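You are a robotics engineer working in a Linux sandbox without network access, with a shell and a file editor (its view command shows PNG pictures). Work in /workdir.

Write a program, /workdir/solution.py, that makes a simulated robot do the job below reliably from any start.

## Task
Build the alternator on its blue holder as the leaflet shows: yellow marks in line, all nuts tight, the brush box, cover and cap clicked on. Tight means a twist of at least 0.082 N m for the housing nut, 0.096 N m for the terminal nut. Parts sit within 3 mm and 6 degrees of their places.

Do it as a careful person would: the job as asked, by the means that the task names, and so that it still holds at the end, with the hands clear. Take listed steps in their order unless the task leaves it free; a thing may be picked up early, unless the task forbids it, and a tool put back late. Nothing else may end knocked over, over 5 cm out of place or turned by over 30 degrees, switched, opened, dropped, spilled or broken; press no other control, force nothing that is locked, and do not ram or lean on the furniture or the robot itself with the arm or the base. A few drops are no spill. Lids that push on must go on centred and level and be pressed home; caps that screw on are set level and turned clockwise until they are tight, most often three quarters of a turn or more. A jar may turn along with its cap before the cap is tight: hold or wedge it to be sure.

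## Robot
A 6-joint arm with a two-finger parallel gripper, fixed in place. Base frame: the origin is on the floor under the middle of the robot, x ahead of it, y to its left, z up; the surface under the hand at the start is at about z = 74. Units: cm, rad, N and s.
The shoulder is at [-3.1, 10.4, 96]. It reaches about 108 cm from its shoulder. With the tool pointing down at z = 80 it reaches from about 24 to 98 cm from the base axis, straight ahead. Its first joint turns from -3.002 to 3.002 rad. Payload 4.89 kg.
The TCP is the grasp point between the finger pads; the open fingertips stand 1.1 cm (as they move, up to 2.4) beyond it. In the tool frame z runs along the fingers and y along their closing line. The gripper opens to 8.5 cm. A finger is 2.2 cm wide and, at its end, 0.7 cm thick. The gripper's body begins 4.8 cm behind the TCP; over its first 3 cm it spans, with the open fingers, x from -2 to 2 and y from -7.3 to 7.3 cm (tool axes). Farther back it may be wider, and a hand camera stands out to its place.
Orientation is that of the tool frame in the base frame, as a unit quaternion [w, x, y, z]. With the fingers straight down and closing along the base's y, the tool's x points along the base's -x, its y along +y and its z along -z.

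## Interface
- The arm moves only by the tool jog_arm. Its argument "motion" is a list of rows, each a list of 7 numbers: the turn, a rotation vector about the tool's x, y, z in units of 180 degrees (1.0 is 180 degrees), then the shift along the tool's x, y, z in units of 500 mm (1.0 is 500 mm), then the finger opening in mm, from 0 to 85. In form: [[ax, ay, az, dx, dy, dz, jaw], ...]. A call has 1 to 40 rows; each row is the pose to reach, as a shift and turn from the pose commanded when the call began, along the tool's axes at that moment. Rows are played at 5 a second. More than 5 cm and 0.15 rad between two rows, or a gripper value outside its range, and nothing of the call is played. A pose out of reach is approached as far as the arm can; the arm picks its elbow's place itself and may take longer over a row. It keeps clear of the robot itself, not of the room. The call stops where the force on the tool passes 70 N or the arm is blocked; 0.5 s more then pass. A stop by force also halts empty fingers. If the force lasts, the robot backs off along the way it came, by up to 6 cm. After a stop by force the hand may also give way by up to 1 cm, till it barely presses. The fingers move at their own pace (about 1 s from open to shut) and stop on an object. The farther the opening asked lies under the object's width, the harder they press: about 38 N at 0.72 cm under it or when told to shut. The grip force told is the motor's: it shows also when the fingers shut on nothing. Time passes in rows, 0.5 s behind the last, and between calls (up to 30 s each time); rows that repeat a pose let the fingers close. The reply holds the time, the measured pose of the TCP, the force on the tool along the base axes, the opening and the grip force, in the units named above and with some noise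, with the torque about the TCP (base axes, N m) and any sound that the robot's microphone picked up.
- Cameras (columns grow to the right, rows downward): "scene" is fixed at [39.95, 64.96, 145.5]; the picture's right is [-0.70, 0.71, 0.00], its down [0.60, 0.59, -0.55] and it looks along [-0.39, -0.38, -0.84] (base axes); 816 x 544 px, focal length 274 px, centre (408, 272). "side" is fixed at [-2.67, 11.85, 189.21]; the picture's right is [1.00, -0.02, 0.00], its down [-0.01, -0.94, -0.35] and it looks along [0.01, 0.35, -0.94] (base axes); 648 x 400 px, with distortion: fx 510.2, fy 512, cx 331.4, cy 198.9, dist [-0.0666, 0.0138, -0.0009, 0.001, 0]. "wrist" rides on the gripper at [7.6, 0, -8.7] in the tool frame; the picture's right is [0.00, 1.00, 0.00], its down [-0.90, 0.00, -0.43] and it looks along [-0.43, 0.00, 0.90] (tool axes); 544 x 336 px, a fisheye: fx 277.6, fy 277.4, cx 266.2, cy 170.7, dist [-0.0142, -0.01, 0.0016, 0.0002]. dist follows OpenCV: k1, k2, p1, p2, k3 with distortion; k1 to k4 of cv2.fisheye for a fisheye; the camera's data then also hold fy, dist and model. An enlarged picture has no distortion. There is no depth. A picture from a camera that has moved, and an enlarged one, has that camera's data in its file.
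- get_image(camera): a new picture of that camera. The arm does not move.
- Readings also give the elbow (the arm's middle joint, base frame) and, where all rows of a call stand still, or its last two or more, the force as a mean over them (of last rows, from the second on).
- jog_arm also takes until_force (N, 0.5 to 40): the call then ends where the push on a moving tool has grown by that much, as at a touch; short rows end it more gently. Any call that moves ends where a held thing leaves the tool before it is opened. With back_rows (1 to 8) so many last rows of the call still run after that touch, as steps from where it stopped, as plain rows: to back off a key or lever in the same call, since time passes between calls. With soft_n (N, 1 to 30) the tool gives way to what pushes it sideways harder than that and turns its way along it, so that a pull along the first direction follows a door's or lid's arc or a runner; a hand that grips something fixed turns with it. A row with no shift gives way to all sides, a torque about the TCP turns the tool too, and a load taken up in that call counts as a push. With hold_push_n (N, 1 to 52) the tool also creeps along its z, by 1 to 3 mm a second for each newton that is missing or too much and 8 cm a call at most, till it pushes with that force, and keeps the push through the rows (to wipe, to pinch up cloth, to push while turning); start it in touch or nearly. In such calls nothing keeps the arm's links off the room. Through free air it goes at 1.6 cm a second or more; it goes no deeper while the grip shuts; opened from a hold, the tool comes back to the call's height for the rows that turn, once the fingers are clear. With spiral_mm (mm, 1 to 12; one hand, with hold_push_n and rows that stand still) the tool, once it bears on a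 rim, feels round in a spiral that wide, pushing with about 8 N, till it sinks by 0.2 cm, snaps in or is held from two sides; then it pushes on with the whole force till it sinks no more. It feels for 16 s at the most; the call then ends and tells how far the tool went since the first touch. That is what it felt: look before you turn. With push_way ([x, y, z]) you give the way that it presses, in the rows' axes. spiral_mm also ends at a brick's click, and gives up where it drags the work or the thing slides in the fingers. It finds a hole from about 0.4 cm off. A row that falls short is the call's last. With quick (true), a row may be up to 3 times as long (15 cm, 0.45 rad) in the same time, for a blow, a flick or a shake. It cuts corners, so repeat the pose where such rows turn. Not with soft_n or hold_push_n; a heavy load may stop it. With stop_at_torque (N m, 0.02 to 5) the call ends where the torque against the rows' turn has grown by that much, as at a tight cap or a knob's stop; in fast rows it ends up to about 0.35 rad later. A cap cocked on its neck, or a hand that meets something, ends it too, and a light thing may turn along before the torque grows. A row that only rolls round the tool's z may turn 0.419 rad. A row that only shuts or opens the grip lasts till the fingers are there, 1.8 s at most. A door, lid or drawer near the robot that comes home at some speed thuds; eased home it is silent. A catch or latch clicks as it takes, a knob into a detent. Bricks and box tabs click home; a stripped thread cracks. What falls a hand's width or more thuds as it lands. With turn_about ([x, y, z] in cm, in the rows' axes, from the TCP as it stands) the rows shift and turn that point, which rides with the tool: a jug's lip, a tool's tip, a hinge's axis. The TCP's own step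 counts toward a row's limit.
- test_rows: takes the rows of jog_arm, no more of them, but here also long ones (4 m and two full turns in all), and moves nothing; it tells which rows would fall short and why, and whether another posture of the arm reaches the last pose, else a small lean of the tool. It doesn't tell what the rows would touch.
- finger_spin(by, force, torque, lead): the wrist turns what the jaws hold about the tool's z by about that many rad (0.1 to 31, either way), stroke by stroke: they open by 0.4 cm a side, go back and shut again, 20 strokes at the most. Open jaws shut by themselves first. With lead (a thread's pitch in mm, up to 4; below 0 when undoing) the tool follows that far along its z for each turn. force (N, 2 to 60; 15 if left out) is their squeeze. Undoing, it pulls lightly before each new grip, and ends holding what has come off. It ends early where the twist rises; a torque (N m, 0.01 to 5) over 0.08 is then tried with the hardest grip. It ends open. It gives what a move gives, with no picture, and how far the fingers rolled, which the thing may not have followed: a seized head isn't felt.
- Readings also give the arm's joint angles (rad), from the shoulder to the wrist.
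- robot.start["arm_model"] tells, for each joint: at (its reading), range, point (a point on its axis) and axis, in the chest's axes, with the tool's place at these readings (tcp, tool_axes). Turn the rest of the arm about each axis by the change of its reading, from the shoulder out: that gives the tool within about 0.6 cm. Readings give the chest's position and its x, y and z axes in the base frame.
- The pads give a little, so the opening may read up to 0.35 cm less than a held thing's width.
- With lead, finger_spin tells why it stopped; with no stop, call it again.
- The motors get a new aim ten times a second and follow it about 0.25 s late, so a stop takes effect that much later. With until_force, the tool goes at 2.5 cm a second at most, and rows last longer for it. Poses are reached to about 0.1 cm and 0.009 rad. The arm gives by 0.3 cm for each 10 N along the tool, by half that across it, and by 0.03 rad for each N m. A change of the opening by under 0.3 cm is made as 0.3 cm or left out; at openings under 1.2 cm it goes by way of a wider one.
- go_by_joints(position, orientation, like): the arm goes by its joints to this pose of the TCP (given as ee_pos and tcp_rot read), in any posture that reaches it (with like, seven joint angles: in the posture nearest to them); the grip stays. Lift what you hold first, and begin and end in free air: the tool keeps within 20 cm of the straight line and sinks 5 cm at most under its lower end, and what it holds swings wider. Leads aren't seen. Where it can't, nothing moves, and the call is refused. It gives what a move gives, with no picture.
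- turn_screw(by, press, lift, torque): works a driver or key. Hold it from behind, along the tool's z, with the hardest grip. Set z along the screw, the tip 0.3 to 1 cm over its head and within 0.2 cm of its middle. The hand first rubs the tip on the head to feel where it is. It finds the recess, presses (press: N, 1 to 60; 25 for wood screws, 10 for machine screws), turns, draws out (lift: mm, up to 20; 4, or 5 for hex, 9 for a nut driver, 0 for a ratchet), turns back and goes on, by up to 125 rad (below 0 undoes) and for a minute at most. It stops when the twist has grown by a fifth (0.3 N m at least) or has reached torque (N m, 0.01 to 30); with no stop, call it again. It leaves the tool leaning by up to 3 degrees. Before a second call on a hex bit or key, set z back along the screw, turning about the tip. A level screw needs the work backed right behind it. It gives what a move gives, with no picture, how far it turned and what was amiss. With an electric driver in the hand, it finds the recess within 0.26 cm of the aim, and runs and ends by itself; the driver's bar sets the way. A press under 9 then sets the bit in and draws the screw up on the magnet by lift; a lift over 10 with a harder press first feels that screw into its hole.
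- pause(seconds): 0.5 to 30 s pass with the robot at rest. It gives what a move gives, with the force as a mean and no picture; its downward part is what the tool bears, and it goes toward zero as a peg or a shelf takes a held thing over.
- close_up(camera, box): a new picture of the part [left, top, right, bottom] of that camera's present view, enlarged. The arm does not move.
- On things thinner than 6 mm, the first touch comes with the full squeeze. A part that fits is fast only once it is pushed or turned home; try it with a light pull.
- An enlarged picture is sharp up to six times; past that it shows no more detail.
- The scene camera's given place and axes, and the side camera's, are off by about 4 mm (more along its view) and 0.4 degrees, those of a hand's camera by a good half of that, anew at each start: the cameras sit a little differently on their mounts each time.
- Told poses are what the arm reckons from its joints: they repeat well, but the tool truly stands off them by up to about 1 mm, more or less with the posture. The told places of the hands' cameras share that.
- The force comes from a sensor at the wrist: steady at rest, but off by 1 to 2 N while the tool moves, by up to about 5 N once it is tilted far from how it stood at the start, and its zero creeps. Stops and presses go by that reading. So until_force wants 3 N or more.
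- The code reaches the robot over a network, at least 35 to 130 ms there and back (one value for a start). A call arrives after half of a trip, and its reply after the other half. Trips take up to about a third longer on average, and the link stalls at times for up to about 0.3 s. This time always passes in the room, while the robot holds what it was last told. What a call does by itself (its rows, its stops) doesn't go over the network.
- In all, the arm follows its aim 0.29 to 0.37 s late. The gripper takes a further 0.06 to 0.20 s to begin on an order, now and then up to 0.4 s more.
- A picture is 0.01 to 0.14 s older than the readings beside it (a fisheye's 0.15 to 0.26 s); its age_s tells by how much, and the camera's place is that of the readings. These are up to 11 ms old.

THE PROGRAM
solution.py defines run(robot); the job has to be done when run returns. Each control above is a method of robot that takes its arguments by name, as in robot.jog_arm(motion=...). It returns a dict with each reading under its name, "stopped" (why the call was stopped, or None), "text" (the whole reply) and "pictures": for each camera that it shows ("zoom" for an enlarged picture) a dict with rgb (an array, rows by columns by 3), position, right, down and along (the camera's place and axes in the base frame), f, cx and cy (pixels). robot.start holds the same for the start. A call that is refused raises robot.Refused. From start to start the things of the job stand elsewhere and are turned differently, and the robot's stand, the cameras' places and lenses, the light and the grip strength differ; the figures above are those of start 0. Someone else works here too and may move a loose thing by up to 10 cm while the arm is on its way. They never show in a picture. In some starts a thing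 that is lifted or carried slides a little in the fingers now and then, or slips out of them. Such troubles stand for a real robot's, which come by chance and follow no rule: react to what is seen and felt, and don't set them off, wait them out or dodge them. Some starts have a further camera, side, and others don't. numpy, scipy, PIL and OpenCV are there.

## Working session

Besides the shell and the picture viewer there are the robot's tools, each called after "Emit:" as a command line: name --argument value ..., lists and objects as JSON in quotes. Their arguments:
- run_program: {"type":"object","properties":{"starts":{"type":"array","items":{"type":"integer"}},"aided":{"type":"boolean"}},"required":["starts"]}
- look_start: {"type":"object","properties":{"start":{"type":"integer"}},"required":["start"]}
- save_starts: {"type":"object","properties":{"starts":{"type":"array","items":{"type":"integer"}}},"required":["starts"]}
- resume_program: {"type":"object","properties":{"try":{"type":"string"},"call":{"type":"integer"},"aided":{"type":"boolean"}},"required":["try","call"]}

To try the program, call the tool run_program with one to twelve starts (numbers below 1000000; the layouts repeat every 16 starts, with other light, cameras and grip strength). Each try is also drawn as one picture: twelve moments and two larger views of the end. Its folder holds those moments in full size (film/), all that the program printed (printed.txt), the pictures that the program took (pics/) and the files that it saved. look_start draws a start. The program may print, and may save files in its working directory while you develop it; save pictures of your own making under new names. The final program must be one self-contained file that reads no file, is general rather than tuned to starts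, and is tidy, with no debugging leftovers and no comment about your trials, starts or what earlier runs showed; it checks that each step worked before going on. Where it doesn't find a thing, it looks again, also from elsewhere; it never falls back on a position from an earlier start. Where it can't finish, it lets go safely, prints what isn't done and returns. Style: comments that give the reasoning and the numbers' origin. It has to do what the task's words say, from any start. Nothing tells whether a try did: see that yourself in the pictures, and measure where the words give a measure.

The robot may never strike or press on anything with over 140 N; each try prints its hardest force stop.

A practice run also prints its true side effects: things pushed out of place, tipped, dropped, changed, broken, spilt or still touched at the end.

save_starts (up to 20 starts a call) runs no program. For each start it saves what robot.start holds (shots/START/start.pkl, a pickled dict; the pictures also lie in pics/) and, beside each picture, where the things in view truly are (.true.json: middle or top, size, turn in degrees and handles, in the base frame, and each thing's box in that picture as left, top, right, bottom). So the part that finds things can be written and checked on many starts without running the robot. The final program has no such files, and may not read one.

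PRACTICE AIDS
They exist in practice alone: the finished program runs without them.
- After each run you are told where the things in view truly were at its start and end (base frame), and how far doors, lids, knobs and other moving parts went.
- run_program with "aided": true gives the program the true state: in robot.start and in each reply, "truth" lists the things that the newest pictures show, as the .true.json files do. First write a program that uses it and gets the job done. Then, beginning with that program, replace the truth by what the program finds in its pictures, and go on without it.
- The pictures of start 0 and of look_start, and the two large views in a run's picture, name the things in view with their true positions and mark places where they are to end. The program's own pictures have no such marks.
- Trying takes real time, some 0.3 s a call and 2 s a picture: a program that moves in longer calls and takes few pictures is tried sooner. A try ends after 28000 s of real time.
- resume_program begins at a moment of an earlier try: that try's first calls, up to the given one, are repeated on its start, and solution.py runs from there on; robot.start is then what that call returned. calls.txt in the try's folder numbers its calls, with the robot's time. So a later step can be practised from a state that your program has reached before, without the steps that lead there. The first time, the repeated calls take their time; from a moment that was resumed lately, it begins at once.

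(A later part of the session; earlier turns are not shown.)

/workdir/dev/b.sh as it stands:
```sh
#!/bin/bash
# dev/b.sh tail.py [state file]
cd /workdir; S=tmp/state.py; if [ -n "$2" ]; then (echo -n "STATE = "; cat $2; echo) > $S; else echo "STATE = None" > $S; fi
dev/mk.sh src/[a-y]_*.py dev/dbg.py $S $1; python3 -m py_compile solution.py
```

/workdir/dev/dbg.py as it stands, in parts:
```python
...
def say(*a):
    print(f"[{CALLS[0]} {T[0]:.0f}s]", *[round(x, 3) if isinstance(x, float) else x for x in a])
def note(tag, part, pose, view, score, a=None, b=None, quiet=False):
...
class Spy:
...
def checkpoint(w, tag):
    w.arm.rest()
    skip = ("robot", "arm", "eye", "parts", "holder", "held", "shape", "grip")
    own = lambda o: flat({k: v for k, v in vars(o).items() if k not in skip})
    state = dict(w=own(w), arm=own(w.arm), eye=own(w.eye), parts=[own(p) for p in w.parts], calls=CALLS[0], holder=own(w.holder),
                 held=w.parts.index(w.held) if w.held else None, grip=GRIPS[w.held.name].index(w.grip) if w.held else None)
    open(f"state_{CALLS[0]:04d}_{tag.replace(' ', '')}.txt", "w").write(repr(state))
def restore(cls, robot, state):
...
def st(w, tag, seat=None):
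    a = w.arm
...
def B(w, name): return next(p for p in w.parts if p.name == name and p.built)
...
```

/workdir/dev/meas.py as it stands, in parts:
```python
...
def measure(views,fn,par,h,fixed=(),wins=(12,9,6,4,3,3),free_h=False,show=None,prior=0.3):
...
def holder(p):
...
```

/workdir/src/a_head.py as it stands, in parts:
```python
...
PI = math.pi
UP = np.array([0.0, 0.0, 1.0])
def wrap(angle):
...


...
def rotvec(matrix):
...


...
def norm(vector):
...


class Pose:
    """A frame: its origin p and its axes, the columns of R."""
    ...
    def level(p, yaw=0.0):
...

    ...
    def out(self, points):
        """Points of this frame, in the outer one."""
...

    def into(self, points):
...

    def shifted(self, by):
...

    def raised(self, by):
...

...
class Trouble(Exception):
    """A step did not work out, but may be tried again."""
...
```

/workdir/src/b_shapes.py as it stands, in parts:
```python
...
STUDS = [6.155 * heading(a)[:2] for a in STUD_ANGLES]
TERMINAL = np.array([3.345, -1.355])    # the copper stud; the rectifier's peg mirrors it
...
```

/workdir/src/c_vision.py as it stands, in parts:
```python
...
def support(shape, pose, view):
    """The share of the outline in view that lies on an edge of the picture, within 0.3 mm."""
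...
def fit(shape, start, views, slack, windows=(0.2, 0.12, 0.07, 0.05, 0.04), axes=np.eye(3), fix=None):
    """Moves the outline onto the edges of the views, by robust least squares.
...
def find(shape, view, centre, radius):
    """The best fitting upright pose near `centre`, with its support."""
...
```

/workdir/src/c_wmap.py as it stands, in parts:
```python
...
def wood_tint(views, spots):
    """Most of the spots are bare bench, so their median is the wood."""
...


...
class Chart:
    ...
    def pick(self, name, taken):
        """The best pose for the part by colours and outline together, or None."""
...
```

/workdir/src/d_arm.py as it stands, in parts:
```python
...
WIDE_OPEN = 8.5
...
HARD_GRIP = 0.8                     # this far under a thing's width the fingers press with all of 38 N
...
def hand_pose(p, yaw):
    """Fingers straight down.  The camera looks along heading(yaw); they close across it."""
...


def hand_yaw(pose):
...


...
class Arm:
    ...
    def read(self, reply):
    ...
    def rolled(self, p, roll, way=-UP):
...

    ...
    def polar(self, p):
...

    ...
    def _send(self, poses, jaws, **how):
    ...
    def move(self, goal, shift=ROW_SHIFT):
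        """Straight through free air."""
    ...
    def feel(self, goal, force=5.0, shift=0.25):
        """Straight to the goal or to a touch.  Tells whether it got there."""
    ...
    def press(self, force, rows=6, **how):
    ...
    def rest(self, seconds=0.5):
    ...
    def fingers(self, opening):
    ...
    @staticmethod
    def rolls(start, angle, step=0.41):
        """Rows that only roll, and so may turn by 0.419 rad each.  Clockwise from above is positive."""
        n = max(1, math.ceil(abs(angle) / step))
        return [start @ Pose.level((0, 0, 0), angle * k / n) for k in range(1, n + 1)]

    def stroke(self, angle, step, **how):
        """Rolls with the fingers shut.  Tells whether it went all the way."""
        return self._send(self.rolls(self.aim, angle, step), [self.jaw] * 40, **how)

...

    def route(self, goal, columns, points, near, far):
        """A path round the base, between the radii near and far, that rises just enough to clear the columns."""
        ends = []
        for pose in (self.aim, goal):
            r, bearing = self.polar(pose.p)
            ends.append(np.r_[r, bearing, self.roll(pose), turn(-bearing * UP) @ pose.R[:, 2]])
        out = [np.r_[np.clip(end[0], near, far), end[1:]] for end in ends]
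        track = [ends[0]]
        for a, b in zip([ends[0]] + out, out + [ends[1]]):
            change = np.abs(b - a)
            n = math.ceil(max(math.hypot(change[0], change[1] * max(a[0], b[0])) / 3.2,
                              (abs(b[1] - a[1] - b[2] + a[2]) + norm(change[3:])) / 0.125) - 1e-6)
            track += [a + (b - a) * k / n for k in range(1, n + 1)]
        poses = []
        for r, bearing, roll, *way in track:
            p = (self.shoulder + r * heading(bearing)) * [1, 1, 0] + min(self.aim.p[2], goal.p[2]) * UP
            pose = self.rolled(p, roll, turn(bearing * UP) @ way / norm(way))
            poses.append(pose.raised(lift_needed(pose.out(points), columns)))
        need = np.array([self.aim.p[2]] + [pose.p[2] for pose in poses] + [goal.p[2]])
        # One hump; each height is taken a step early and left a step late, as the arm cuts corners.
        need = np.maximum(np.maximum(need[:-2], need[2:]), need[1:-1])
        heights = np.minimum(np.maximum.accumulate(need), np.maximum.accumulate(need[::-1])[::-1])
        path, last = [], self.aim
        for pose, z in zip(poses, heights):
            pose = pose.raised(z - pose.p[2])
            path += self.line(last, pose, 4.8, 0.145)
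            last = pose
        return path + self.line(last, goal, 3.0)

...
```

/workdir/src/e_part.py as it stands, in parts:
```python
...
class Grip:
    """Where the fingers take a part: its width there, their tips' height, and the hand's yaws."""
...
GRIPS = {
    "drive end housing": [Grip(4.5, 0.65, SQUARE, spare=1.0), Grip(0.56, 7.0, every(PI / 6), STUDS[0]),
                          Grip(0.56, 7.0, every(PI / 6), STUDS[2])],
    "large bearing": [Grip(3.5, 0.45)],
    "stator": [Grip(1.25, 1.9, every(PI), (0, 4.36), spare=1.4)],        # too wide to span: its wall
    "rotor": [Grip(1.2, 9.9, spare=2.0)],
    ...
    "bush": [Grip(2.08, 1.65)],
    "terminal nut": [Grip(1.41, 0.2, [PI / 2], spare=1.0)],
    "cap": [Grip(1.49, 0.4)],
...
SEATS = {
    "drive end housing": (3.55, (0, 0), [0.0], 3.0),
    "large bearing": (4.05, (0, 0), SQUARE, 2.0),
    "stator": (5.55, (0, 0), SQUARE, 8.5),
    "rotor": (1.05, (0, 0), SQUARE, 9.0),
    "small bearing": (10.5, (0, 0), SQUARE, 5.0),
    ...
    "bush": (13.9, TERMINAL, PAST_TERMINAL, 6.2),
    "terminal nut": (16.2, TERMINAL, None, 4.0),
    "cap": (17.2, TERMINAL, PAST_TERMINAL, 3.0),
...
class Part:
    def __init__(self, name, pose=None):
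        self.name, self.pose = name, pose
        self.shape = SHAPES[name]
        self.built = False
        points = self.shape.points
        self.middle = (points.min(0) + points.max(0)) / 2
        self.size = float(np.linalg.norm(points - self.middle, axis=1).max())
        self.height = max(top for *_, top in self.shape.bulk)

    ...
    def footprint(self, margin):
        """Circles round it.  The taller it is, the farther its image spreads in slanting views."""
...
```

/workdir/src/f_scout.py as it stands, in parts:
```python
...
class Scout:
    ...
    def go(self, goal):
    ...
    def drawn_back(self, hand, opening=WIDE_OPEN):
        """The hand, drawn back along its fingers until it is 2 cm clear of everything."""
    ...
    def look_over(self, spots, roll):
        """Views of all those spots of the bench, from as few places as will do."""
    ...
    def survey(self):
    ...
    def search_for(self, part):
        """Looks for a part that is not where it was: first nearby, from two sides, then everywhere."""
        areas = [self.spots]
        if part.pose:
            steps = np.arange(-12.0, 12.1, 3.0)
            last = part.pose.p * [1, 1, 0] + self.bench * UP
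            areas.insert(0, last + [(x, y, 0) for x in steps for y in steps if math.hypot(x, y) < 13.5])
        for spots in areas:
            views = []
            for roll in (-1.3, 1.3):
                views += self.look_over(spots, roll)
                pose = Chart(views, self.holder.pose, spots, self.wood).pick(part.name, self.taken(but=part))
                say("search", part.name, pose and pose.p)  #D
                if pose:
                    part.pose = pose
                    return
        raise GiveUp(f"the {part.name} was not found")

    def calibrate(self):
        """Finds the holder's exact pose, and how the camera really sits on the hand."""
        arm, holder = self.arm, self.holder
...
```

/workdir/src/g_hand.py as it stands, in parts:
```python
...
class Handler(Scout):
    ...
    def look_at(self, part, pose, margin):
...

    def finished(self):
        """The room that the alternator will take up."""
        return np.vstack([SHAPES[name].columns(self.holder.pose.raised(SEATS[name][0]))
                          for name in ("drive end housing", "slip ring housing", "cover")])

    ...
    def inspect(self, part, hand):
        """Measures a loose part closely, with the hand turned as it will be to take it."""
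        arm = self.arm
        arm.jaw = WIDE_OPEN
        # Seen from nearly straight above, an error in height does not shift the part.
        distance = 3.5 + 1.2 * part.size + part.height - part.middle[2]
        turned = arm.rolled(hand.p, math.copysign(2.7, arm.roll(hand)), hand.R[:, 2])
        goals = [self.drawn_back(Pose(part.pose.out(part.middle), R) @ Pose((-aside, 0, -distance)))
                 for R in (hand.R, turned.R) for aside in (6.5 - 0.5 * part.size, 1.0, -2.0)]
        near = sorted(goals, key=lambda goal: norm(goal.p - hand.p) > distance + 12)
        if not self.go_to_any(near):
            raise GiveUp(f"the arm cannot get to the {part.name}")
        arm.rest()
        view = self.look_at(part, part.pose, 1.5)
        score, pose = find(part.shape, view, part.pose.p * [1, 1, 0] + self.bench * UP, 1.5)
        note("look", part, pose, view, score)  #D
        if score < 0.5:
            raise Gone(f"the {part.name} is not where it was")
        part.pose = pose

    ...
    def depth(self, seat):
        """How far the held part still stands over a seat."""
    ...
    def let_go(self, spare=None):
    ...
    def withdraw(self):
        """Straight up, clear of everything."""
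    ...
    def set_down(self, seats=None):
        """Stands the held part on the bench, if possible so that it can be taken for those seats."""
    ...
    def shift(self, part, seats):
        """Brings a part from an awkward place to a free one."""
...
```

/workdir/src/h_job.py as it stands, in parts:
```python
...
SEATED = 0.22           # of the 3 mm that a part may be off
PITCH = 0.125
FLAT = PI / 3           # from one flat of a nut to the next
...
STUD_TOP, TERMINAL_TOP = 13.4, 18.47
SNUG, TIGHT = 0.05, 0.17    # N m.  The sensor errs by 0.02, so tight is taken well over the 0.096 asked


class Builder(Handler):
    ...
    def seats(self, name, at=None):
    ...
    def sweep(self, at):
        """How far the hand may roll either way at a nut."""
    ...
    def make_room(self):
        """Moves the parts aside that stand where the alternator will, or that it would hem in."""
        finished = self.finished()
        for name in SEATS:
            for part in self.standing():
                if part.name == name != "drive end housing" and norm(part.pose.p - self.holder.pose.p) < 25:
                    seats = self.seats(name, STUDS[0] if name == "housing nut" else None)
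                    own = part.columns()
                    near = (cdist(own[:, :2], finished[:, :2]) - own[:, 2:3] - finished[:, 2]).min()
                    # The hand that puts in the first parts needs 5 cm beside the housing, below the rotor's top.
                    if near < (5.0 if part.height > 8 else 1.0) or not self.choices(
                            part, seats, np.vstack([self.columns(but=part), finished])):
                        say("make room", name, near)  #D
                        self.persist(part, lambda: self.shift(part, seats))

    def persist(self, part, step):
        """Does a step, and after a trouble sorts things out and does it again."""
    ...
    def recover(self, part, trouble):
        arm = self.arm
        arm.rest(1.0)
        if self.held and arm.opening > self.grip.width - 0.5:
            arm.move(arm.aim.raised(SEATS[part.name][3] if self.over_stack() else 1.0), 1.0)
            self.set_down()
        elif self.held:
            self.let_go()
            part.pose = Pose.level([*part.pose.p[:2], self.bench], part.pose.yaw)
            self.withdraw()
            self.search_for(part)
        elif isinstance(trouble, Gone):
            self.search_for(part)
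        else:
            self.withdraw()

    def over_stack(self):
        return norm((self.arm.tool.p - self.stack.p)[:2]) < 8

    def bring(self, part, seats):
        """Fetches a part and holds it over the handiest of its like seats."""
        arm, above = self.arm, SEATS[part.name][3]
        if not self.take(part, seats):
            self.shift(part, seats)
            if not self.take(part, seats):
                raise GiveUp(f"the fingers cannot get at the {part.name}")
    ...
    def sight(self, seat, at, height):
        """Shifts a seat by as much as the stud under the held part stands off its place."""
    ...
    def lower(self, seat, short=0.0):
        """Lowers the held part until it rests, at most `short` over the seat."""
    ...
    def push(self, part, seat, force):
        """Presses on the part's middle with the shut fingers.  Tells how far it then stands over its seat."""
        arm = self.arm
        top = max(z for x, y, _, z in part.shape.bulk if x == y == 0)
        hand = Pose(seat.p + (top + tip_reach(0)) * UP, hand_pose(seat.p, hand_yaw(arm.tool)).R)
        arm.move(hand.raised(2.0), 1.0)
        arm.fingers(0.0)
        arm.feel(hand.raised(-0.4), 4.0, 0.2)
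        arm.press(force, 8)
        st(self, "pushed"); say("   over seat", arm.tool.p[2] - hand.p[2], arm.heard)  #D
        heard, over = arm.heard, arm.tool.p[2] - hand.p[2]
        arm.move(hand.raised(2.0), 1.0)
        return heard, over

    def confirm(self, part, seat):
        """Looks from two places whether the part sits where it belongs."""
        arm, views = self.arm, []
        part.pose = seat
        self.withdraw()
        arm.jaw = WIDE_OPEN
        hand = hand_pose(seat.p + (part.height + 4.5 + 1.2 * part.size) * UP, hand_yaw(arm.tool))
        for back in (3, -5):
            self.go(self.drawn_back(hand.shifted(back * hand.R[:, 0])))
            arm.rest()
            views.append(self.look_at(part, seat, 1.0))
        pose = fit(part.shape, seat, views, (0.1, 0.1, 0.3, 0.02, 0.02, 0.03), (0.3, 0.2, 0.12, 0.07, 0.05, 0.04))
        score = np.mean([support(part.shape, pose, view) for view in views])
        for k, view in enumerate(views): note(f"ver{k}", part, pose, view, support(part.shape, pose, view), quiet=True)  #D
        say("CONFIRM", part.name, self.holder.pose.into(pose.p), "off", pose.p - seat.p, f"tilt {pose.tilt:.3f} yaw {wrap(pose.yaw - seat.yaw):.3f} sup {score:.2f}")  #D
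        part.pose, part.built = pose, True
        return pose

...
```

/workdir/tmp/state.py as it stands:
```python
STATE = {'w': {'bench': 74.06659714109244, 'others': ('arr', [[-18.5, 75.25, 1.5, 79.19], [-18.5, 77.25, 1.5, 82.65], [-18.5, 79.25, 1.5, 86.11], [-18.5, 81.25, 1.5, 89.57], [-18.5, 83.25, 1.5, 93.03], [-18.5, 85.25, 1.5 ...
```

Emit:
resume_program --try "015_start0" --call 188 --aided true

```text
start 0: the program ran to its end; ended at 886 s after 349 calls; force stops 0; side effects: none; picture: runs/022_start0/film.png
truly, at the start (base frame, cm): drive end housing middle [1.6, 38.5, 78.9], turned 67.0 degrees; large bearing middle [8.3, 68.2, 74.5], turned 77.0 degrees; wound stator middle [-17.7, 52.4, 76.2], turned 0.0 degrees; small rotor middle [-31.0, 52.9, 80.9], turned -44.0 degrees; small bearing middle [33.8, 35.9, 74.4], turned 52.0 degrees; bearing sleeve middle [-11.9, 36.3, 74.5], turned 49.0 degrees; slip ring housing middle [-37.2, 73.3, 79.0], turned -137.0 degrees; small rectifier middle [28.1, 54.9, 75.0], turned -149.0 degrees; blue regulator middle [15.6, 44.1, 75.0], turned 48.0 degrees; terminal bush middle [12.7, 58.7, 75.2], turned -32.0 degrees; housing nut middle [17.0, 33.1, 74.5], turned 56.0 degrees; housing nut middle [15.8, 50.9, 74.5], turned 43.0 degrees; housing nut middle [35.4, 74.1, 74.5], turned -45.0 degrees; housing nut middle [25.9, 47.2, 74.5], turned -178.0 degrees; brush box middle [37.9, 61.5, 75.0], turned -144.0 degrees; end cover middle [32.4, 83.1, 76.3], turned 171.0 degrees
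truly, at the end (base frame, cm): drive end housing middle [2.8, 56.7, 82.5], turned 0.0 degrees; wound stator middle [2.5, 56.7, 81.8], turned 0.0 degrees; small rotor middle [2.5, 56.8, 81.9], turned -64.0 degrees; slip ring housing middle [2.7, 56.6, 87.6], turned 0.0 degrees; small rectifier middle [28.1, 54.9, 75.0], turned -149.0 degrees; blue regulator middle [7.4, 39.5, 75.0], turned 45.0 degrees; terminal bush middle [12.7, 58.7, 75.2], turned -32.0 degrees; housing nut middle [-1.8, 61.1, 87.0], turned -78.0 degrees; housing nut middle [-2.3, 52.9, 87.0], turned -74.0 degrees; housing nut middle [7.4, 52.9, 86.6], turned -110.0 degrees; housing nut middle [6.9, 61.0, 86.9], turned 132.0 degrees; brush box middle [37.9, 61.5, 75.0], turned -144.0 degrees; end cover middle [32.4, 83.1, 76.3], turned 171.0 degrees; terminal nut middle [19.8, 53.9, 74.4], turned 24.0 degrees; terminal cap middle [28.0, 40.5, 74.7], turned 24.0 degrees; alternator leaflet middle [1.5, 82.8, 87.3], turned 2.0 degrees
F [-0.38 -0.02 -0.86] [ 2.5  2.6 -0.4] T 0.03 0.03 
[363 645s]   stroke 1.05 z 0.138 w 1.19 1.19 F [ 0.21  1.33 -0.91] [ 2.8  3.2 -1. ] T 0.01 0.02 
[365 650s]   stroke 1.05 z 0.117 w 1.19 1.19 F [ 0.15  0.82 -0.28] [ 2.4  2.5 -0.5] T 0.01 0.02 
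[367 654s]   stroke 1.05 z 0.096 w 1.19 1.19 F [-0.35  0.9   0.03] [ 2.3  2.6 -0.4] T 0.02 0.02 
[369 659s]   stroke 1.05 z 0.075 w 1.19 1.19 F [-0.25  0.13 -0.48] [ 1.9  2.1 -0.5] T 0.02 0.01 
[371 664s]   stroke 1.05 z 0.054 w 1.19 1.19 F [ 0.15 -0.09 -0.11] [ 0.5 -0.1 -0.4] T 0.0 0.02 
[373 668s]   stroke 1.05 z 0.033 w 1.19 1.19 F [ 0.58  0.91 -0.67] [ 3.   3.3 -1.1] T 0.01 0.02 
[375 673s]   stroke 1.06 z 0.012 w 1.19 1.19 F [-0.04  0.17 -0.56] [ 2.6  2.2 -0.6] T 0.02 0.02 
[377 677s]   stroke 1.05 z 0.000 w 1.19 1.19 F [ 0.39  0.64 -0.75] [ 2.5  2.6 -0.8] T 0.0 0.03 
[379 682s]   stroke 1.05 z 0.000 w 1.19 1.19 F [ 0.02  0.4  -0.27] [ 3.1  2.7 -0.6] T 0.02 0.02 
[381 686s]   stroke 1.05 z 0.000 w 1.19 1.19 F [ 0.27  0.22 -0.4 ] [ 2.6  2.5 -0.4] T 0.01 0.05 
[383 691s]   stroke 0.41 z 0.000 w 1.19 1.19 F [ 0.21  0.56 -0.64] [-0.1  0.4 -0.6] T 0.0 -0.03 stopped in row 2: the torque grew by the
[383 691s] run down housing nut 0.681 6.081
[393 701s] CONFIRM housing nut [ 4.84  -3.868 12.077] off [ 0.063 -0.023  0.039] tilt 0.004 yaw -0.005 sup 0.87
[412 721s] curve (-0.67, np.float64(0.02), np.float64(0.02)) 0.02 0.02 0.01 0.04 0.01 0.03 0.02 0.01 0.03 0.03 0.02 0.03 0.01 0.02 [ 2.5 -2.4  0. ]
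[431 744s] curve (-0.07, np.float64(0.02), np.float64(0.01)) 0.02 0.04 0.03 0.05 0.04 0.03 0.04 0.03 0.02 0.03 0.03 0.04 0.02 0.03 [ 2.  -2.4  0. ]
[450 769s] curve (-1.03, np.float64(0.04), np.float64(0.03)) 0.04 0.03 0.02 0.02 0.02 0.02 0.03 0.02 0.03 0.03 0.03 0.02 0.03 0.02 [-2.5 -2.4 -0.3]
[465 792s] curve (-0.95, np.float64(0.02), np.float64(0.01)) 0.03 0.08 0.07 0.08 0.13 re 0.11 0.12 (0.14, 1.25) (0.2, 1.25) [-2.4 -2.2 -0.1]
[484 814s] curve (-0.04, np.float64(0.01), np.float64(0.01)) 0.04 0.03 0.03 0.03 0.03 0.04 0.03 0.01 0.03 0.03 0.03 0.01 0.02 0.01 [-0.1  0.  -1.2]
[503 837s] curve (-0.49, np.float64(0.04), np.float64(0.03)) 0.03 0.03 0.02 0.03 0.04 0.05 0.03 0.03 0.01 0.04 0.02 0.02 0.02 0.03 [ 3.9 -0.2 -0.1]
[522 861s] curve (-0.39, np.float64(0.03), np.float64(0.04)) 0.02 0.03 0.04 0.03 0.04 0.03 0.03 0.03 0.04 0.02 0.02 0.03 0.04 0.03 [-0.5  0.3 -0.5]
[534 882s] curve (-0.92, np.float64(0.03), np.float64(0.04)) (0.06, 1.33) (0.1, 1.33) (0.11, 1.33) (0.16, 1.33) (0.17, 1.33) re (0.18, 1.33) [-0.3 -0.3 -0.1]
```

```bash
cd /workdir; cat runs/022_start0/printed.txt | cut -c1-200 | awk '!/stroke 1.0/' | head -100; ls runs/022_start0/state*
```

```text
[197 340s] look housing nut [25.907 47.234 74.139] 0.041 tilt 0.000 sup 0.97 
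[201 347s] gripped housing nut 1.19 [ 0.02 -0.22 -0.05] [-0.007  0.026  0.061] lean 0.0
[202 347s] grip housing nut [25.894 47.336 74.091] -2.052 tilt 0.000 sup 0.98 d=[0.059 0.084 0.049] r=[-0.    -0.    -0.001]
[207 358s] hand housing nut [ 6.934 61.156 90.082] 2.411 tilt 0.004 sup 0.98 d=[0. 0. 0.] r=[0. 0. 0.]
[209 360s] stud stud [ 6.938 61.021 87.467] 0.0 tilt 0.000 sup 0.96 d=[-0.022 -0.063  0.   ] r=[-0. -0.  0.]
[211 363s] lowered depth 0.705 tips 13.054 F [0.2 0.3 0.5] T [0.06 0.   0.01] w 1.19 stopped in row 6: the force on 
[212 367s]   stroke 5.29 z 0.705 w 1.19 1.19 F [0.2 0.3 0.5] [-2.   2.1  4.3] T 0.01 0.03 
[214 376s]   stroke 5.24 z 0.600 w 1.19 1.19 F [-0.77  0.72 -0.42] [-1.7  3.5 -0.3] T 0.03 0.02 
[216 385s]   stroke 4.01 z 0.495 w 1.19 1.19 F [-0.98  1.54 -0.41] [-0.7  0.4 -0.6] T -0.02 0.01 stopped in row 11: the torque grew by th
[216 385s] run down housing nut 0.705 2.313
[224 393s] CONFIRM housing nut [ 4.426  4.31  12.336] off [0.005 0.04  0.314] tilt 0.006 yaw 0.000 sup 0.81
[229 399s] look housing nut [15.777 50.958 74.159] 0.752 tilt 0.000 sup 0.96 
[234 404s] look housing nut [15.775 50.986 74.087] 0.753 tilt 0.000 sup 0.94 
[238 411s] gripped housing nut 1.19 [-0.03 -0.13 -0.03] [0.035 0.044 0.053] lean 0.0
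[239 411s] grip housing nut [15.84  51.008 74.066] 0.755 tilt 0.000 sup 0.98 d=[ 0.028 -0.062  0.021] r=[-0.     0.    -0.003]
[244 418s] hand housing nut [-2.131 52.944 90.084] 2.551 tilt 0.004 sup 0.93 d=[0. 0. 0.] r=[0. 0. 0.]
[246 419s] stud stud [-2.304 52.889 87.467] -0.0 tilt 0.000 sup 0.87 d=[-0.085 -0.027  0.   ] r=[ 0. -0. -0.]
[248 423s] lowered depth 0.647 tips 13.004 F [ 0.2 -0.1  0.1] T [ 0.02 -0.01  0.03] w 1.19 stopped in row 6: the force on 
[249 426s]   stroke 5.30 z 0.647 w 1.19 1.19 F [ 0.2 -0.1  0.1] [ 1.7 -3.5  5.1] T 0.03 0.04 
[251 436s]   stroke 5.25 z 0.542 w 1.19 1.19 F [ 0.66 -0.44 -0.78] [ 2.2 -1.6 -0.6] T 0.01 0.02 
[253 443s]   stroke 2.51 z 0.437 w 1.19 1.19 F [ 0.17 -0.04 -0.53] [-0.2  0.  -0.5] T 0.0 0.0 stopped in row 8: the torque grew by the
[253 443s] run down housing nut 0.647 2.078
[263 452s] CONFIRM housing nut [-4.901 -3.733 12.036] off [-0.055  0.099  0.019] tilt 0.007 yaw -0.004 sup 0.62
[269 459s] look housing nut [16.996 33.141 74.15 ] -0.07 tilt 0.000 sup 0.96 
[273 465s] gripped housing nut 1.19 [ 0.02 -0.04 -0.35] [-0.056 -0.051 -0.01 ] lean 0.0
[274 465s] grip housing nut [16.95  33.145 74.115] -1.113 tilt 0.001 sup 0.98 d=[0.039 0.023 0.035] r=[-0.001 -0.001 -0.004]
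[279 475s] hand housing nut [-1.763 61.119 90.119] 2.556 tilt 0.007 sup 0.96 d=[0. 0. 0.] r=[0. 0. 0.]
[281 476s] stud stud [-1.704 60.962 87.467] 0.0 tilt 0.000 sup 0.98 d=[ 0.04  -0.105  0.   ] r=[0. 0. 0.]
[283 480s] lowered depth 0.683 tips 13.024 F [-2.6  2.4  0.1] T [ 0.   -0.1   0.02] w 1.19 stopped in row 7: the force on 
[284 484s]   stroke 5.29 z 0.683 w 1.19 1.19 F [-2.6  2.4  0.1] [-3.8  3.4  1.4] T 0.02 0.01 
[286 493s]   stroke 3.65 z 0.577 w 1.19 1.19 F [-2.99  3.05 -0.77] [-0.8  0.4 -0.4] T -0.01 0.01 stopped in row 11: the torque grew by th
[286 493s] run down housing nut 0.683 1.424
[294 502s] CONFIRM housing nut [-4.281  4.355 11.998] off [-0.062  0.117 -0.005] tilt 0.011 yaw 0.005 sup 0.66
[298 509s] look housing nut [35.36  74.166 74.156] 0.264 tilt 0.000 sup 0.97 
[301 515s] gripped housing nut 1.19 [-0.03 -0.57 -0.19] [0.06  0.024 0.045] lean 0.0
[302 515s] grip housing nut [35.472 74.14  74.114] 0.265 tilt 0.001 sup 1.00 d=[ 0.055 -0.102  0.041] r=[ 0.    -0.001 -0.001]
[306 522s] hand housing nut [ 7.45  52.908 90.097] 1.078 tilt 0.005 sup 0.99 d=[0. 0. 0.] r=[0. 0. 0.]
[308 524s] stud stud [ 7.319 52.908 87.467] -0.0 tilt 0.000 sup 0.79 d=[-0.148 -0.027  0.001] r=[-0. -0. -0.]
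[310 527s] lowered depth 0.681 tips 13.054 F [-0.1  0.2 -0.9] T [ 0.   -0.06  0.03] w 1.19 stopped in row 7: the force on 
[383 691s]   stroke 0.41 z 0.000 w 1.19 1.19 F [ 0.21  0.56 -0.64] [-0.1  0.4 -0.6] T 0.0 -0.03 stopped in row 2: the torque grew by the
[383 691s] run down housing nut 0.681 6.081
[393 701s] CONFIRM housing nut [ 4.84  -3.868 12.077] off [ 0.063 -0.023  0.039] tilt 0.004 yaw -0.005 sup 0.87
[412 721s] curve (-0.67, np.float64(0.02), np.float64(0.02)) 0.02 0.02 0.01 0.04 0.01 0.03 0.02 0.01 0.03 0.03 0.02 0.03 0.01 0.02 [ 2.5 -2.4  0. ]
[431 744s] curve (-0.07, np.float64(0.02), np.float64(0.01)) 0.02 0.04 0.03 0.05 0.04 0.03 0.04 0.03 0.02 0.03 0.03 0.04 0.02 0.03 [ 2.  -2.4  0. ]
[450 769s] curve (-1.03, np.float64(0.04), np.float64(0.03)) 0.04 0.03 0.02 0.02 0.02 0.02 0.03 0.02 0.03 0.03 0.03 0.02 0.03 0.02 [-2.5 -2.4 -0.3]
[465 792s] curve (-0.95, np.float64(0.02), np.float64(0.01)) 0.03 0.08 0.07 0.08 0.13 re 0.11 0.12 (0.14, 1.25) (0.2, 1.25) [-2.4 -2.2 -0.1]
[484 814s] curve (-0.04, np.float64(0.01), np.float64(0.01)) 0.04 0.03 0.03 0.03 0.03 0.04 0.03 0.01 0.03 0.03 0.03 0.01 0.02 0.01 [-0.1  0.  -1.2]
[503 837s] curve (-0.49, np.float64(0.04), np.float64(0.03)) 0.03 0.03 0.02 0.03 0.04 0.05 0.03 0.03 0.01 0.04 0.02 0.02 0.02 0.03 [ 3.9 -0.2 -0.1]
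[522 861s] curve (-0.39, np.float64(0.03), np.float64(0.04)) 0.02 0.03 0.04 0.03 0.04 0.03 0.03 0.03 0.04 0.02 0.02 0.03 0.04 0.03 [-0.5  0.3 -0.5]
[534 882s] curve (-0.92, np.float64(0.03), np.float64(0.04)) (0.06, 1.33) (0.1, 1.33) (0.11, 1.33) (0.16, 1.33) (0.17, 1.33) re (0.18, 1.33) [-0.3 -0.3 -0.1]
runs/022_start0/state_0225_nut.txt
runs/022_start0/state_0264_nut.txt
runs/022_start0/state_0295_nut.txt
runs/022_start0/state_0394_nut.txt
runs/022_start0/state_0395_snug.txt
runs/022_start0/state_0537_tight.txt
```

```bash
cd /workdir; python3 - <<'E'
p='src/h_job.py'; s=open(p).read()
i=s.index('    def confirm(self, part, seat):')
s=s[:i]+'''    def measure(self, part, seat):
        """Looks at a part on the stack from two places.  Tells how well its outline then fits."""
        arm, views = self.arm, []
        self.withdraw()
        arm.jaw = WIDE_OPEN
        hand = hand_pose(seat.p + (part.height + 4.5 + 1.2 * part.size) * UP, hand_yaw(arm.tool))
        for back in (3, -5):
            self.go(self.drawn_back(hand.shifted(back * hand.R[:, 0])))
            arm.rest()
            views.append(self.look_at(part, seat, 1.2))
        # A fit that begins at the seat could latch on to the wrong edges of a part that stands high.
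        poses = [fit(part.shape, seat.raised(high), views, (0.1, 0.1, 0.3, 0.02, 0.02, 0.03)) for high in (0, 0.3, 0.6, 0.9)]
        scores = [np.mean([support(part.shape, pose, view) for view in views]) for pose in poses]
        best = int(np.argmax(np.array(scores) + [0.05, 0, 0, 0]))
        pose = part.pose = poses[best]
        for k, view in enumerate(views): note(f"ver{k}", part, pose, view, support(part.shape, pose, view), quiet=True)  #D
        say("CONFIRM", part.name, self.holder.pose.into(pose.p), "off", pose.p - seat.p, f"tilt {pose.tilt:.3f} yaw {wrap(pose.yaw - seat.yaw):.3f} sup", np.array(scores))  #D
        return scores[best]

    def confirm(self, part, seat):
        """Checks that a part sits within the 3 mm and 6 degrees allowed."""
        score, pose = self.measure(part, seat), part.pose
        if score < 0.25 or norm(pose.p - seat.p) > 0.3 or norm(rotvec(pose.R @ seat.R.T)) > 0.1:
            raise Trouble(f"the {part.name} does not sit right")
        part.built = True

    def lay(self, part):
        """A part that goes in by its weight."""
        seat = self.bring(part, self.seats(part.name))
        if part.name in ("rectifier", "bush"):
            seat = self.sight(seat, TERMINAL, TERMINAL_TOP)
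        self.lower(seat)
        self.let_go()
        self.confirm(part, seat)
        if part.name == "slip ring housing":
            # It has a millimetre of play on the studs, and carries all that follows.
            self.stack = Pose.level([*part.pose.p[:2], self.bench], part.pose.yaw)

    def sink(self, part):
        """The large bearing: the fingers meet its seat's rim 0.75 cm before it is home."""
        seat = self.bring(part, self.seats(part.name))
        self.lower(seat, 0.75)
        self.let_go(0.6)
        self.push(part, seat, 15.0)
        self.confirm(part, seat)

    def click(self, part):
        """A part that snaps on."""
        arm = self.arm
        seat = self.bring(part, self.seats(part.name))
        if part.name == "cap":
            seat = self.sight(seat, TERMINAL, TERMINAL_TOP)
        self.lower(seat, 0.5)
        clicked = "snap" in arm.heard
        arm.press(20.0, 8)
        st(self, "pressed", seat)  #D
        clicked |= "snap" in arm.heard
        arm.move(arm.aim.raised(0.03 * arm.force[2]))
        self.let_go(0.8)
        for force in (35.0, 50.0):
            clicked = clicked or "snap" in self.push(part, seat, force)
        if not clicked:
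            raise Trouble(f"the {part.name} did not click")
        self.confirm(part, seat)

    def nut_hand(self, nut):
        """The hand on two of a nut's flats, rolled back as far as it may be."""
        grip = GRIPS[nut.name][0]
        hand = Pose.level(nut.pose.p, nut.pose.yaw) @ grip.hand(grip.yaws[0])
        low = self.sweep(nut.stud)[0] - 0.1
        return self.arm.rolled(hand.p, low + (self.arm.roll(hand) - low) % FLAT)

    def get_onto(self, nut):
        """Lowers the open fingers round a nut on its stud."""
        hand = self.nut_hand(nut)
        self.arm.jaw = GRIPS[nut.name][0].width + NUT_PLAY
        self.go(self.drawn_back(hand, self.arm.jaw))
        if not self.arm.feel(hand, 6.0, 0.45):
            raise Trouble(f"the fingers touched something at the {nut.name}")

    def regrip(self, nut):
        width = GRIPS[nut.name][0].width
        if not self.arm.regrip(self.nut_hand(nut), width + NUT_PLAY, width - HARD_GRIP) or self.arm.opening < width - 0.4:
            raise Trouble(f"the fingers lost the {nut.name}")

    def turn_nut(self, nut, angle, **how):
        """One stroke, of that angle at most.  Tells whether it went all the way."""
        arm = self.arm
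        start = arm.roll(arm.tool)
        through = arm.stroke(min(angle, self.sweep(nut.stud)[1] - arm.roll(arm.aim)), **how)
        z = nut.pose.p[2] - PITCH * (arm.roll(arm.tool) - start) / (2 * PI)
        nut.pose = Pose.level([*nut.pose.p[:2], max(z, self.bench + SEATS[nut.name][0])], hand_yaw(arm.tool) - PI / 2)
        say(f"  stroke {arm.roll(arm.tool) - start:.2f} z {z - self.bench:.3f} w {arm.opening} F", arm.force, "T", arm.torque[2], arm.stopped[:40], arm.heard)  #D
        return through

    def start_nut(self, nut, stud):
        """Sets a nut on a stud and gives it a first turn, with a light push so that the thread takes."""
        top = TERMINAL_TOP if nut.name == "terminal nut" else STUD_TOP
        seat = self.sight(self.bring(nut, self.seats(nut.name, stud)), stud, top)
        # It slips over the stud's point and rests on the thread, 0.65 cm below the tip.
        self.lower(seat, top - 0.6 - SEATS[nut.name][0])
        nut.pose, nut.stud, nut.built, self.held = seat.raised(self.depth(seat)), stud, True, None
        self.turn_nut(nut, 2 * PI, hold_push_n=4.0)

    def run_down(self, nut):
        """Turns a nut until it bears on its seat."""
        arm, floor = self.arm, self.bench + SEATS[nut.name][0]
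        if norm(arm.tool.p - self.nut_hand(nut).p) > 0.6:
            self.get_onto(nut)
        low, high = self.sweep(nut.stud)
        turns, bears = (nut.pose.p[2] - floor) / PITCH + 2, False
        for _ in range(math.ceil(turns * 2 * PI / (high - low))):
            self.regrip(nut)
            bears = not self.turn_nut(nut, 2 * PI, stop_at_torque=SNUG) and nut.pose.p[2] < floor + 0.2
            if bears:
                break
        arm.fingers(GRIPS[nut.name][0].width + NUT_PLAY)
        axis = nut.pose.p[:2]
        self.measure(nut, nut.pose)
        # The stud, as the nut was set on it, tells the axis better than these pictures do.
        nut.pose = Pose.level([*axis, max(floor, nut.pose.p[2] - 0.04)], nut.pose.yaw)
        if not bears or nut.pose.p[2] > floor + SEATED:
            raise Trouble(f"the {nut.name} is not down yet")

    def twist(self):
        """The torque round the tool's axis, as a mean of readings at rest."""
        readings = [self.arm.torque[2]]
        for _ in range(2):
            self.arm.rest()
            readings.append(self.arm.torque[2])
        return float(np.mean(readings))

    def tighten(self, nut):
        """Turns a nut on in small steps, until it stands the twist that makes it tight."""
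        arm, width, wanted = self.arm, GRIPS[nut.name][0].width, TIGHT[nut.name] + TWIST_MARGIN
        self.get_onto(nut)
        zero = self.twist()
        arm.fingers(width - HARD_GRIP)
        for _ in range(40):
            missing = wanted - (arm.torque[2] - zero)
            if missing < 0 and self.twist() - zero > wanted - 0.01:
                say("tight", nut.name, zero, arm.torque[2] - zero)  #D
                nut.tight = True
                arm.fingers(width + NUT_PLAY)
                return self.withdraw()
            if arm.roll(arm.aim) > self.sweep(nut.stud)[1] - 0.05:
                self.regrip(nut)
            # On a nut that stands fast the twist grows by 0.4 N m a radian, so no step overshoots.
            self.turn_nut(nut, max(0.06, 2 * missing))
        raise Trouble(f"the {nut.name} does not get tight")

    def fasten(self, name, studs):
        """All the nuts of a kind are run down before any is made tight."""
        nuts = []
        for stud in studs:
            nut = self.part(name)
            self.persist(nut, functools.partial(self.start_nut, nut, stud))
            self.persist(nut, functools.partial(self.run_down, nut))
            nuts.append(nut)
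            checkpoint(self, name)  #D
        for nut in nuts:
            self.persist(nut, functools.partial(self.tighten, nut))

    def build(self):
        self.survey()
        self.stack, self.holder.built = self.holder.pose, True
        checkpoint(self, "survey")  #D
        self.make_room()
        self.assemble(SEATS)

    def assemble(self, names):
        for name in names:
            if name == "housing nut":
                self.fasten(name, [STUDS[k] for k in (0, 2, 1, 3)])     # crosswise
            elif name == "terminal nut":
                self.fasten(name, [TERMINAL])
            else:
                step = {"large bearing": self.sink, "brush box": self.click, "cover": self.click,
                        "cap": self.click}.get(name, self.lay)
                part = self.part(name)
                self.persist(part, functools.partial(step, part))
            print(f"Done: {name}.")
            checkpoint(self, name)  #D

    def undone(self):
        return [part.name + (" (not tight)" if part.built else "") for part in self.parts
                if not part.built or part.name in TIGHT and not part.tight]

    def leave(self):
        """Sets down what the hand still holds, and takes the hand clear."""
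        with contextlib.suppress(Trouble, GiveUp, self.robot.Refused):
            if self.held:
                self.put_back()
        with contextlib.suppress(Trouble, self.robot.Refused):
            if not self.held:
                self.arm.fingers(max(self.arm.jaw, self.arm.opening + 0.6))
            self.withdraw()
            self.arm.move(self.arm.aim.raised(5.0))


def run(robot):
    robot = Spy(robot)  #D
    builder = Builder(robot)
    try:
        builder.build()
        print("The alternator is built.")
    except (Trouble, GiveUp, robot.Refused) as reason:
        print(f"Stopped, as {reason}.  Not done: {', '.join(builder.undone())}.")
    builder.leave()
'''
s=s.replace('''SNUG, TIGHT = 0.05, 0.17    # N m.  The sensor errs by 0.02, so tight is taken well over the 0.096 asked
''','''NUT_PLAY = 0.8          # the fingers open this much wider than a nut, to pass its corners
TIGHT = {"housing nut": 0.082, "terminal nut": 0.096}       # N m, as the task asks
TWIST_MARGIN = 0.07     # a reading errs by 0.012 N m, and the thread's own friction is 0.01
SNUG = 0.09             # while the hand rolls, the reading's noise reaches 0.05
''')
s=s.replace('''        if self.held and arm.opening > self.grip.width - 0.5:
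            arm.move(arm.aim.raised(SEATS[part.name][3] if self.over_stack() else 1.0), 1.0)
            self.set_down()
''','''        if self.held and arm.opening > self.grip.width - 0.5:
            self.put_back()
''')
s=s.replace('''        elif isinstance(trouble, Gone):
            self.search_for(part)
        else:
            self.withdraw()

    def over_stack(self):
        return norm((self.arm.tool.p - self.stack.p)[:2]) < 8
''','''        elif isinstance(trouble, Gone):
            self.search_for(part)
        else:
            arm.fingers(max(arm.jaw, arm.opening + NUT_PLAY * part.built))
            self.withdraw()

    def put_back(self):
        """Draws the held part off the stack, if it is there, and stands it on the bench."""
        arm = self.arm
        if self.on_stack(arm.tool.p):
            height, _, _, above = SEATS[self.held.name]
            arm.move(arm.aim.raised(max(0.0, above - self.depth(self.stack.raised(height)))), 1.0)
        self.set_down()
''')
s=s.replace('''        heard, over = arm.heard, arm.tool.p[2] - hand.p[2]
        arm.move(hand.raised(2.0), 1.0)
        return heard, over
''','''        heard = arm.heard
        arm.move(hand.raised(2.0), 1.0)
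        return heard
''').replace("Tells how far it then stands over its seat.","Tells what was heard.")
s=s.replace("self.persist(part, lambda: self.shift(part, seats))","self.persist(part, functools.partial(self.shift, part, seats))")
open(p,'w').write(s)

p='src/d_arm.py'; s=open(p).read()
a=s.index('    def stroke(self'); b=s.index('    def route(self')
s=s[:a]+'''    def stroke(self, angle, **how):
        """Rolls with the fingers shut.  Tells whether it went all the way."""
        return self._send(self.rolls(self.aim, angle), [self.jaw] * 40, **how)

    def regrip(self, goal, wide, tight):
        """Opens, shifts and rolls to the goal, and shuts again."""
        roll = self.roll(self.aim)
        start = self.rolled(goal.p, roll)
        rolls = self.rolls(start, self.roll(goal) - roll)
        self.jaw = tight
        # The arm follows 0.3 s late: one row at rest lets it arrive before the fingers do.
        return self._send([self.aim, start] + rolls + [rolls[-1]] * 2, [wide] * (len(rolls) + 3) + [tight])

'''+s[b:]
s=s.replace("def rolls(start, angle, step=0.41):","def rolls(start, angle):").replace("n = max(1, math.ceil(abs(angle) / step))","n = max(1, math.ceil(abs(angle) / 0.41))")
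open(p,'w').write(s)

p='src/e_part.py'; s=open(p).read()
s=s.replace('''        self.built = False
''','''        self.built = False
        self.stud, self.tight = None, False     # of a nut
        self.missed = []                        # places where a close look did not find it
''')
s=s.replace('"terminal nut": [Grip(1.41, 0.2, [PI / 2], spare=1.0)],','"terminal nut": [Grip(1.41, 0.45, [PI / 2], spare=1.0)],          # high, to clear the cover\'s boss')
s=s.replace('"terminal nut": (16.2,','"terminal nut": (16.23,')
open(p,'w').write(s)

p='src/g_hand.py'; s=open(p).read()
s=s.replace('''        score, pose = find(part.shape, view, part.pose.p * [1, 1, 0] + self.bench * UP, 1.5)
''','''        score, pose = find(part.shape, view, self.foot(part), 1.5)
''')
s=s.replace('''        if score < 0.5:
            raise Gone''','''        if score < 0.5:
            part.missed.append(part.pose.p)
            raise Gone''')
s=s.replace('''    def finished(self):''','''    def on_stack(self, p):
        return norm((p - self.holder.pose.p)[:2]) < 7 and p[2] > self.bench + 0.5

    def foot(self, part):
        """Where a loose part stands: on the bench, unless it was left on the stack."""
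        return part.pose.p if self.on_stack(part.pose.p) else part.pose.p * [1, 1, 0] + self.bench * UP

    def finished(self):''')
open(p,'w').write(s)

p='src/f_scout.py'; s=open(p).read()
s=s.replace('''        for spots in areas:
            views = []''','''        # A place that two close looks have refuted is not the part's, whatever it seems from afar.
        refuted = [[*p[:2], 1.5] for p in part.missed if sum(norm(p - q) < 1.5 for q in part.missed) > 1]
        taken = np.vstack([self.taken(but=part), *refuted])
        for spots in areas:
            views = []''')
s=s.replace("pick(part.name, self.taken(but=part))","pick(part.name, taken)")
s=s.replace('''                if pose:
                    part.pose = pose
                    return
''','''                if pose:
                    charted, part.pose = not part.pose, pose
                    if charted:     # as an unknown thing, which it is no longer
                        own = part.footprint(1.2)
                        self.others = self.others[(cdist(self.others[:, :2], own[:, :2]) > own[:, 2]).all(1)]
                    return
''')
open(p,'w').write(s)
E
cat > dev/r1.py <<'E'
def run(robot):
    robot = Spy(robot); w = restore(Builder, robot, STATE); a = w.arm; w.holder.built = True
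    sr = B(w, "slip ring housing"); w.stack = Pose.level([*sr.pose.p[:2], w.bench], sr.pose.yaw)
    spots = w.holder.pose.out([(x, y, 0) for x in range(-45, 46, 3) for y in range(-28, 31, 3)]); w.spots = spots[[24 < a.polar(spot)[0] < 104 for spot in spots]]
    views = w.look_over(w.holder.pose.out([(x, y, 0) for x in (25, 35) for y in (0, 10)]), 1.3); w.wood = wood_tint(views, w.spots)
    w.assemble(list(SEATS)[7:])
    w.leave()
E
dev/b.sh dev/r1.py runs/015_start0/state_sr.txt
```

```text
(no output)
```

Emit:
resume_program --try "015_start0" --call 188 --aided true

```text
start 0: the program crashed; ended at 1271 s after 528 calls; force stops 0; side effects: none; picture: runs/023_start0/film.png
truly, at the start (base frame, cm): drive end housing middle [1.6, 38.5, 78.9], turned 67.0 degrees; large bearing middle [8.3, 68.2, 74.5], turned 77.0 degrees; wound stator middle [-17.7, 52.4, 76.2], turned 0.0 degrees; small rotor middle [-31.0, 52.9, 80.9], turned -44.0 degrees; small bearing middle [33.8, 35.9, 74.4], turned 52.0 degrees; bearing sleeve middle [-11.9, 36.3, 74.5], turned 49.0 degrees; slip ring housing middle [-37.2, 73.3, 79.0], turned -137.0 degrees; small rectifier middle [28.1, 54.9, 75.0], turned -149.0 degrees; blue regulator middle [15.6, 44.1, 75.0], turned 48.0 degrees; terminal bush middle [12.7, 58.7, 75.2], turned -32.0 degrees; housing nut middle [17.0, 33.1, 74.5], turned 56.0 degrees; housing nut middle [15.8, 50.9, 74.5], turned 43.0 degrees; housing nut middle [35.4, 74.1, 74.5], turned -45.0 degrees; housing nut middle [25.9, 47.2, 74.5], turned -178.0 degrees; brush box middle [37.9, 61.5, 75.0], turned -144.0 degrees; end cover middle [32.4, 83.1, 76.3], turned 171.0 degrees
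truly, at the end (base frame, cm): drive end housing middle [2.8, 56.7, 82.5], turned 0.0 degrees; wound stator middle [2.6, 56.7, 81.8], turned 0.0 degrees; small rotor middle [2.6, 56.7, 81.9], turned -64.0 degrees; slip ring housing middle [2.6, 56.7, 87.5], turned 0.0 degrees; small rectifier middle [2.5, 57.9, 87.1], turned 0.0 degrees; blue regulator middle [2.6, 53.1, 87.0], turned 0.0 degrees; terminal bush middle [12.7, 58.7, 75.2], turned -32.0 degrees; housing nut middle [7.4, 52.9, 86.6], turned -31.0 degrees; housing nut middle [6.9, 61.0, 86.6], turned 32.0 degrees; brush box middle [2.6, 56.0, 88.2], turned -1.0 degrees; end cover middle [2.6, 56.7, 88.4], turned 0.0 degrees; terminal nut middle [19.8, 53.9, 74.4], turned 24.0 degrees; terminal cap middle [28.0, 40.5, 74.7], turned 24.0 degrees; alternator leaflet middle [1.5, 82.8, 87.3], turned 2.0 degrees; wooden rotor block middle [-14.9, 66.2, 76.2], turned 0.0 degrees; ring gear middle [54.7, 52.7, 74.7], turned 17.0 degrees
2]
Trying again: there is no way for the arm.
[629 1118s] hand cover [38.521 70.898 77.015] 2.862 tilt 0.005 sup 0.88 d=[0. 0. 0.] r=[0. 0. 0.]
[631 1122s] set down cover [38.459 70.874 74.067] 0.038
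[636 1128s] look cover [38.48  70.898 74.079] 2.862 tilt 0.000 sup 0.95 
[639 1136s] gripped cover 3.36 [ 0.12  0.35 -0.51] [-0.02   0.012 -0.005] lean 0.0
[640 1136s] grip cover [38.511 70.911 74.079] 2.86 tilt 0.002 sup 0.86 d=[ 0.016 -0.029 -0.   ] r=[ 0.    -0.002  0.002]
[644 1145s] hand cover [ 2.584 56.901 91.304] 0.004 tilt 0.012 sup 0.88 d=[0. 0. 0.] r=[0. 0. 0.]
[646 1150s] lowered depth 0.157 tips 15.757 F [0.  0.3 0. ] T [ 0.02 -0.02  0.01] w 3.36 stopped in row 16: the force o 
[647 1153s] pressed depth 0.127 tips 15.727 F [-0.58 -3.36 17.58] T [-0.21  0.01  0.01] w 3.36  
[653 1163s] SOUND heard: snap
[653 1163s] pushed  tips 16.680 F [-0.92 -5.79 28.05] T [-0.16  0.03 -0.01] w 0.0  snap
[653 1163s]    over seat 0.25 snap
[661 1172s] CONFIRM cover [ 0.072  0.008 12.061] off [-0.015  0.023  0.031] tilt 0.002 yaw 0.002 sup [0.916 0.917 0.914 0.224]
Done: cover.
[665 1183s] look bush [12.715 58.745 74.086] 0.0 tilt 0.000 sup 1.00 
Trying again: the fingers touched something at the bush.
[674 1198s] look bush [12.707 58.765 74.091] -0.0 tilt 0.000 sup 0.99 
Trying again: the fingers touched something at the bush.
[683 1213s] look bush [12.706 58.751 74.094] 0.0 tilt 0.000 sup 0.99 
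Trying again: the fingers touched something at the bush.
[692 1228s] look bush [12.707 58.77  74.087] 0.0 tilt 0.000 sup 0.99 
Trying again: the fingers touched something at the bush.
[701 1243s] look bush [12.686 58.757 74.093] 0.0 tilt 0.000 sup 0.99 
Trying again: the fingers touched something at the bush.
[710 1258s] look bush [12.711 58.728 74.089] -0.0 tilt 0.000 sup 0.99 
Trying again: the fingers touched something at the bush.
Traceback (most recent call last):
  File "solution.py", line 1980, in run
    w.assemble(list(SEATS)[7:])
    ~~~~~~~~~~^^^^^^^^^^^^^^^^^
  File "solution.py", line 1867, in assemble
    self.persist(part, functools.partial(step, part))
    ~~~~~~~~~~~~^^^^^^^^^^^^^^^^^^^^^^^^^^^^^^^^^^^^^
  File "solution.py", line 1602, in persist
    raise GiveUp(f"the {part.name} would not go in")
<run_path>.GiveUp: the bush would not go in
```

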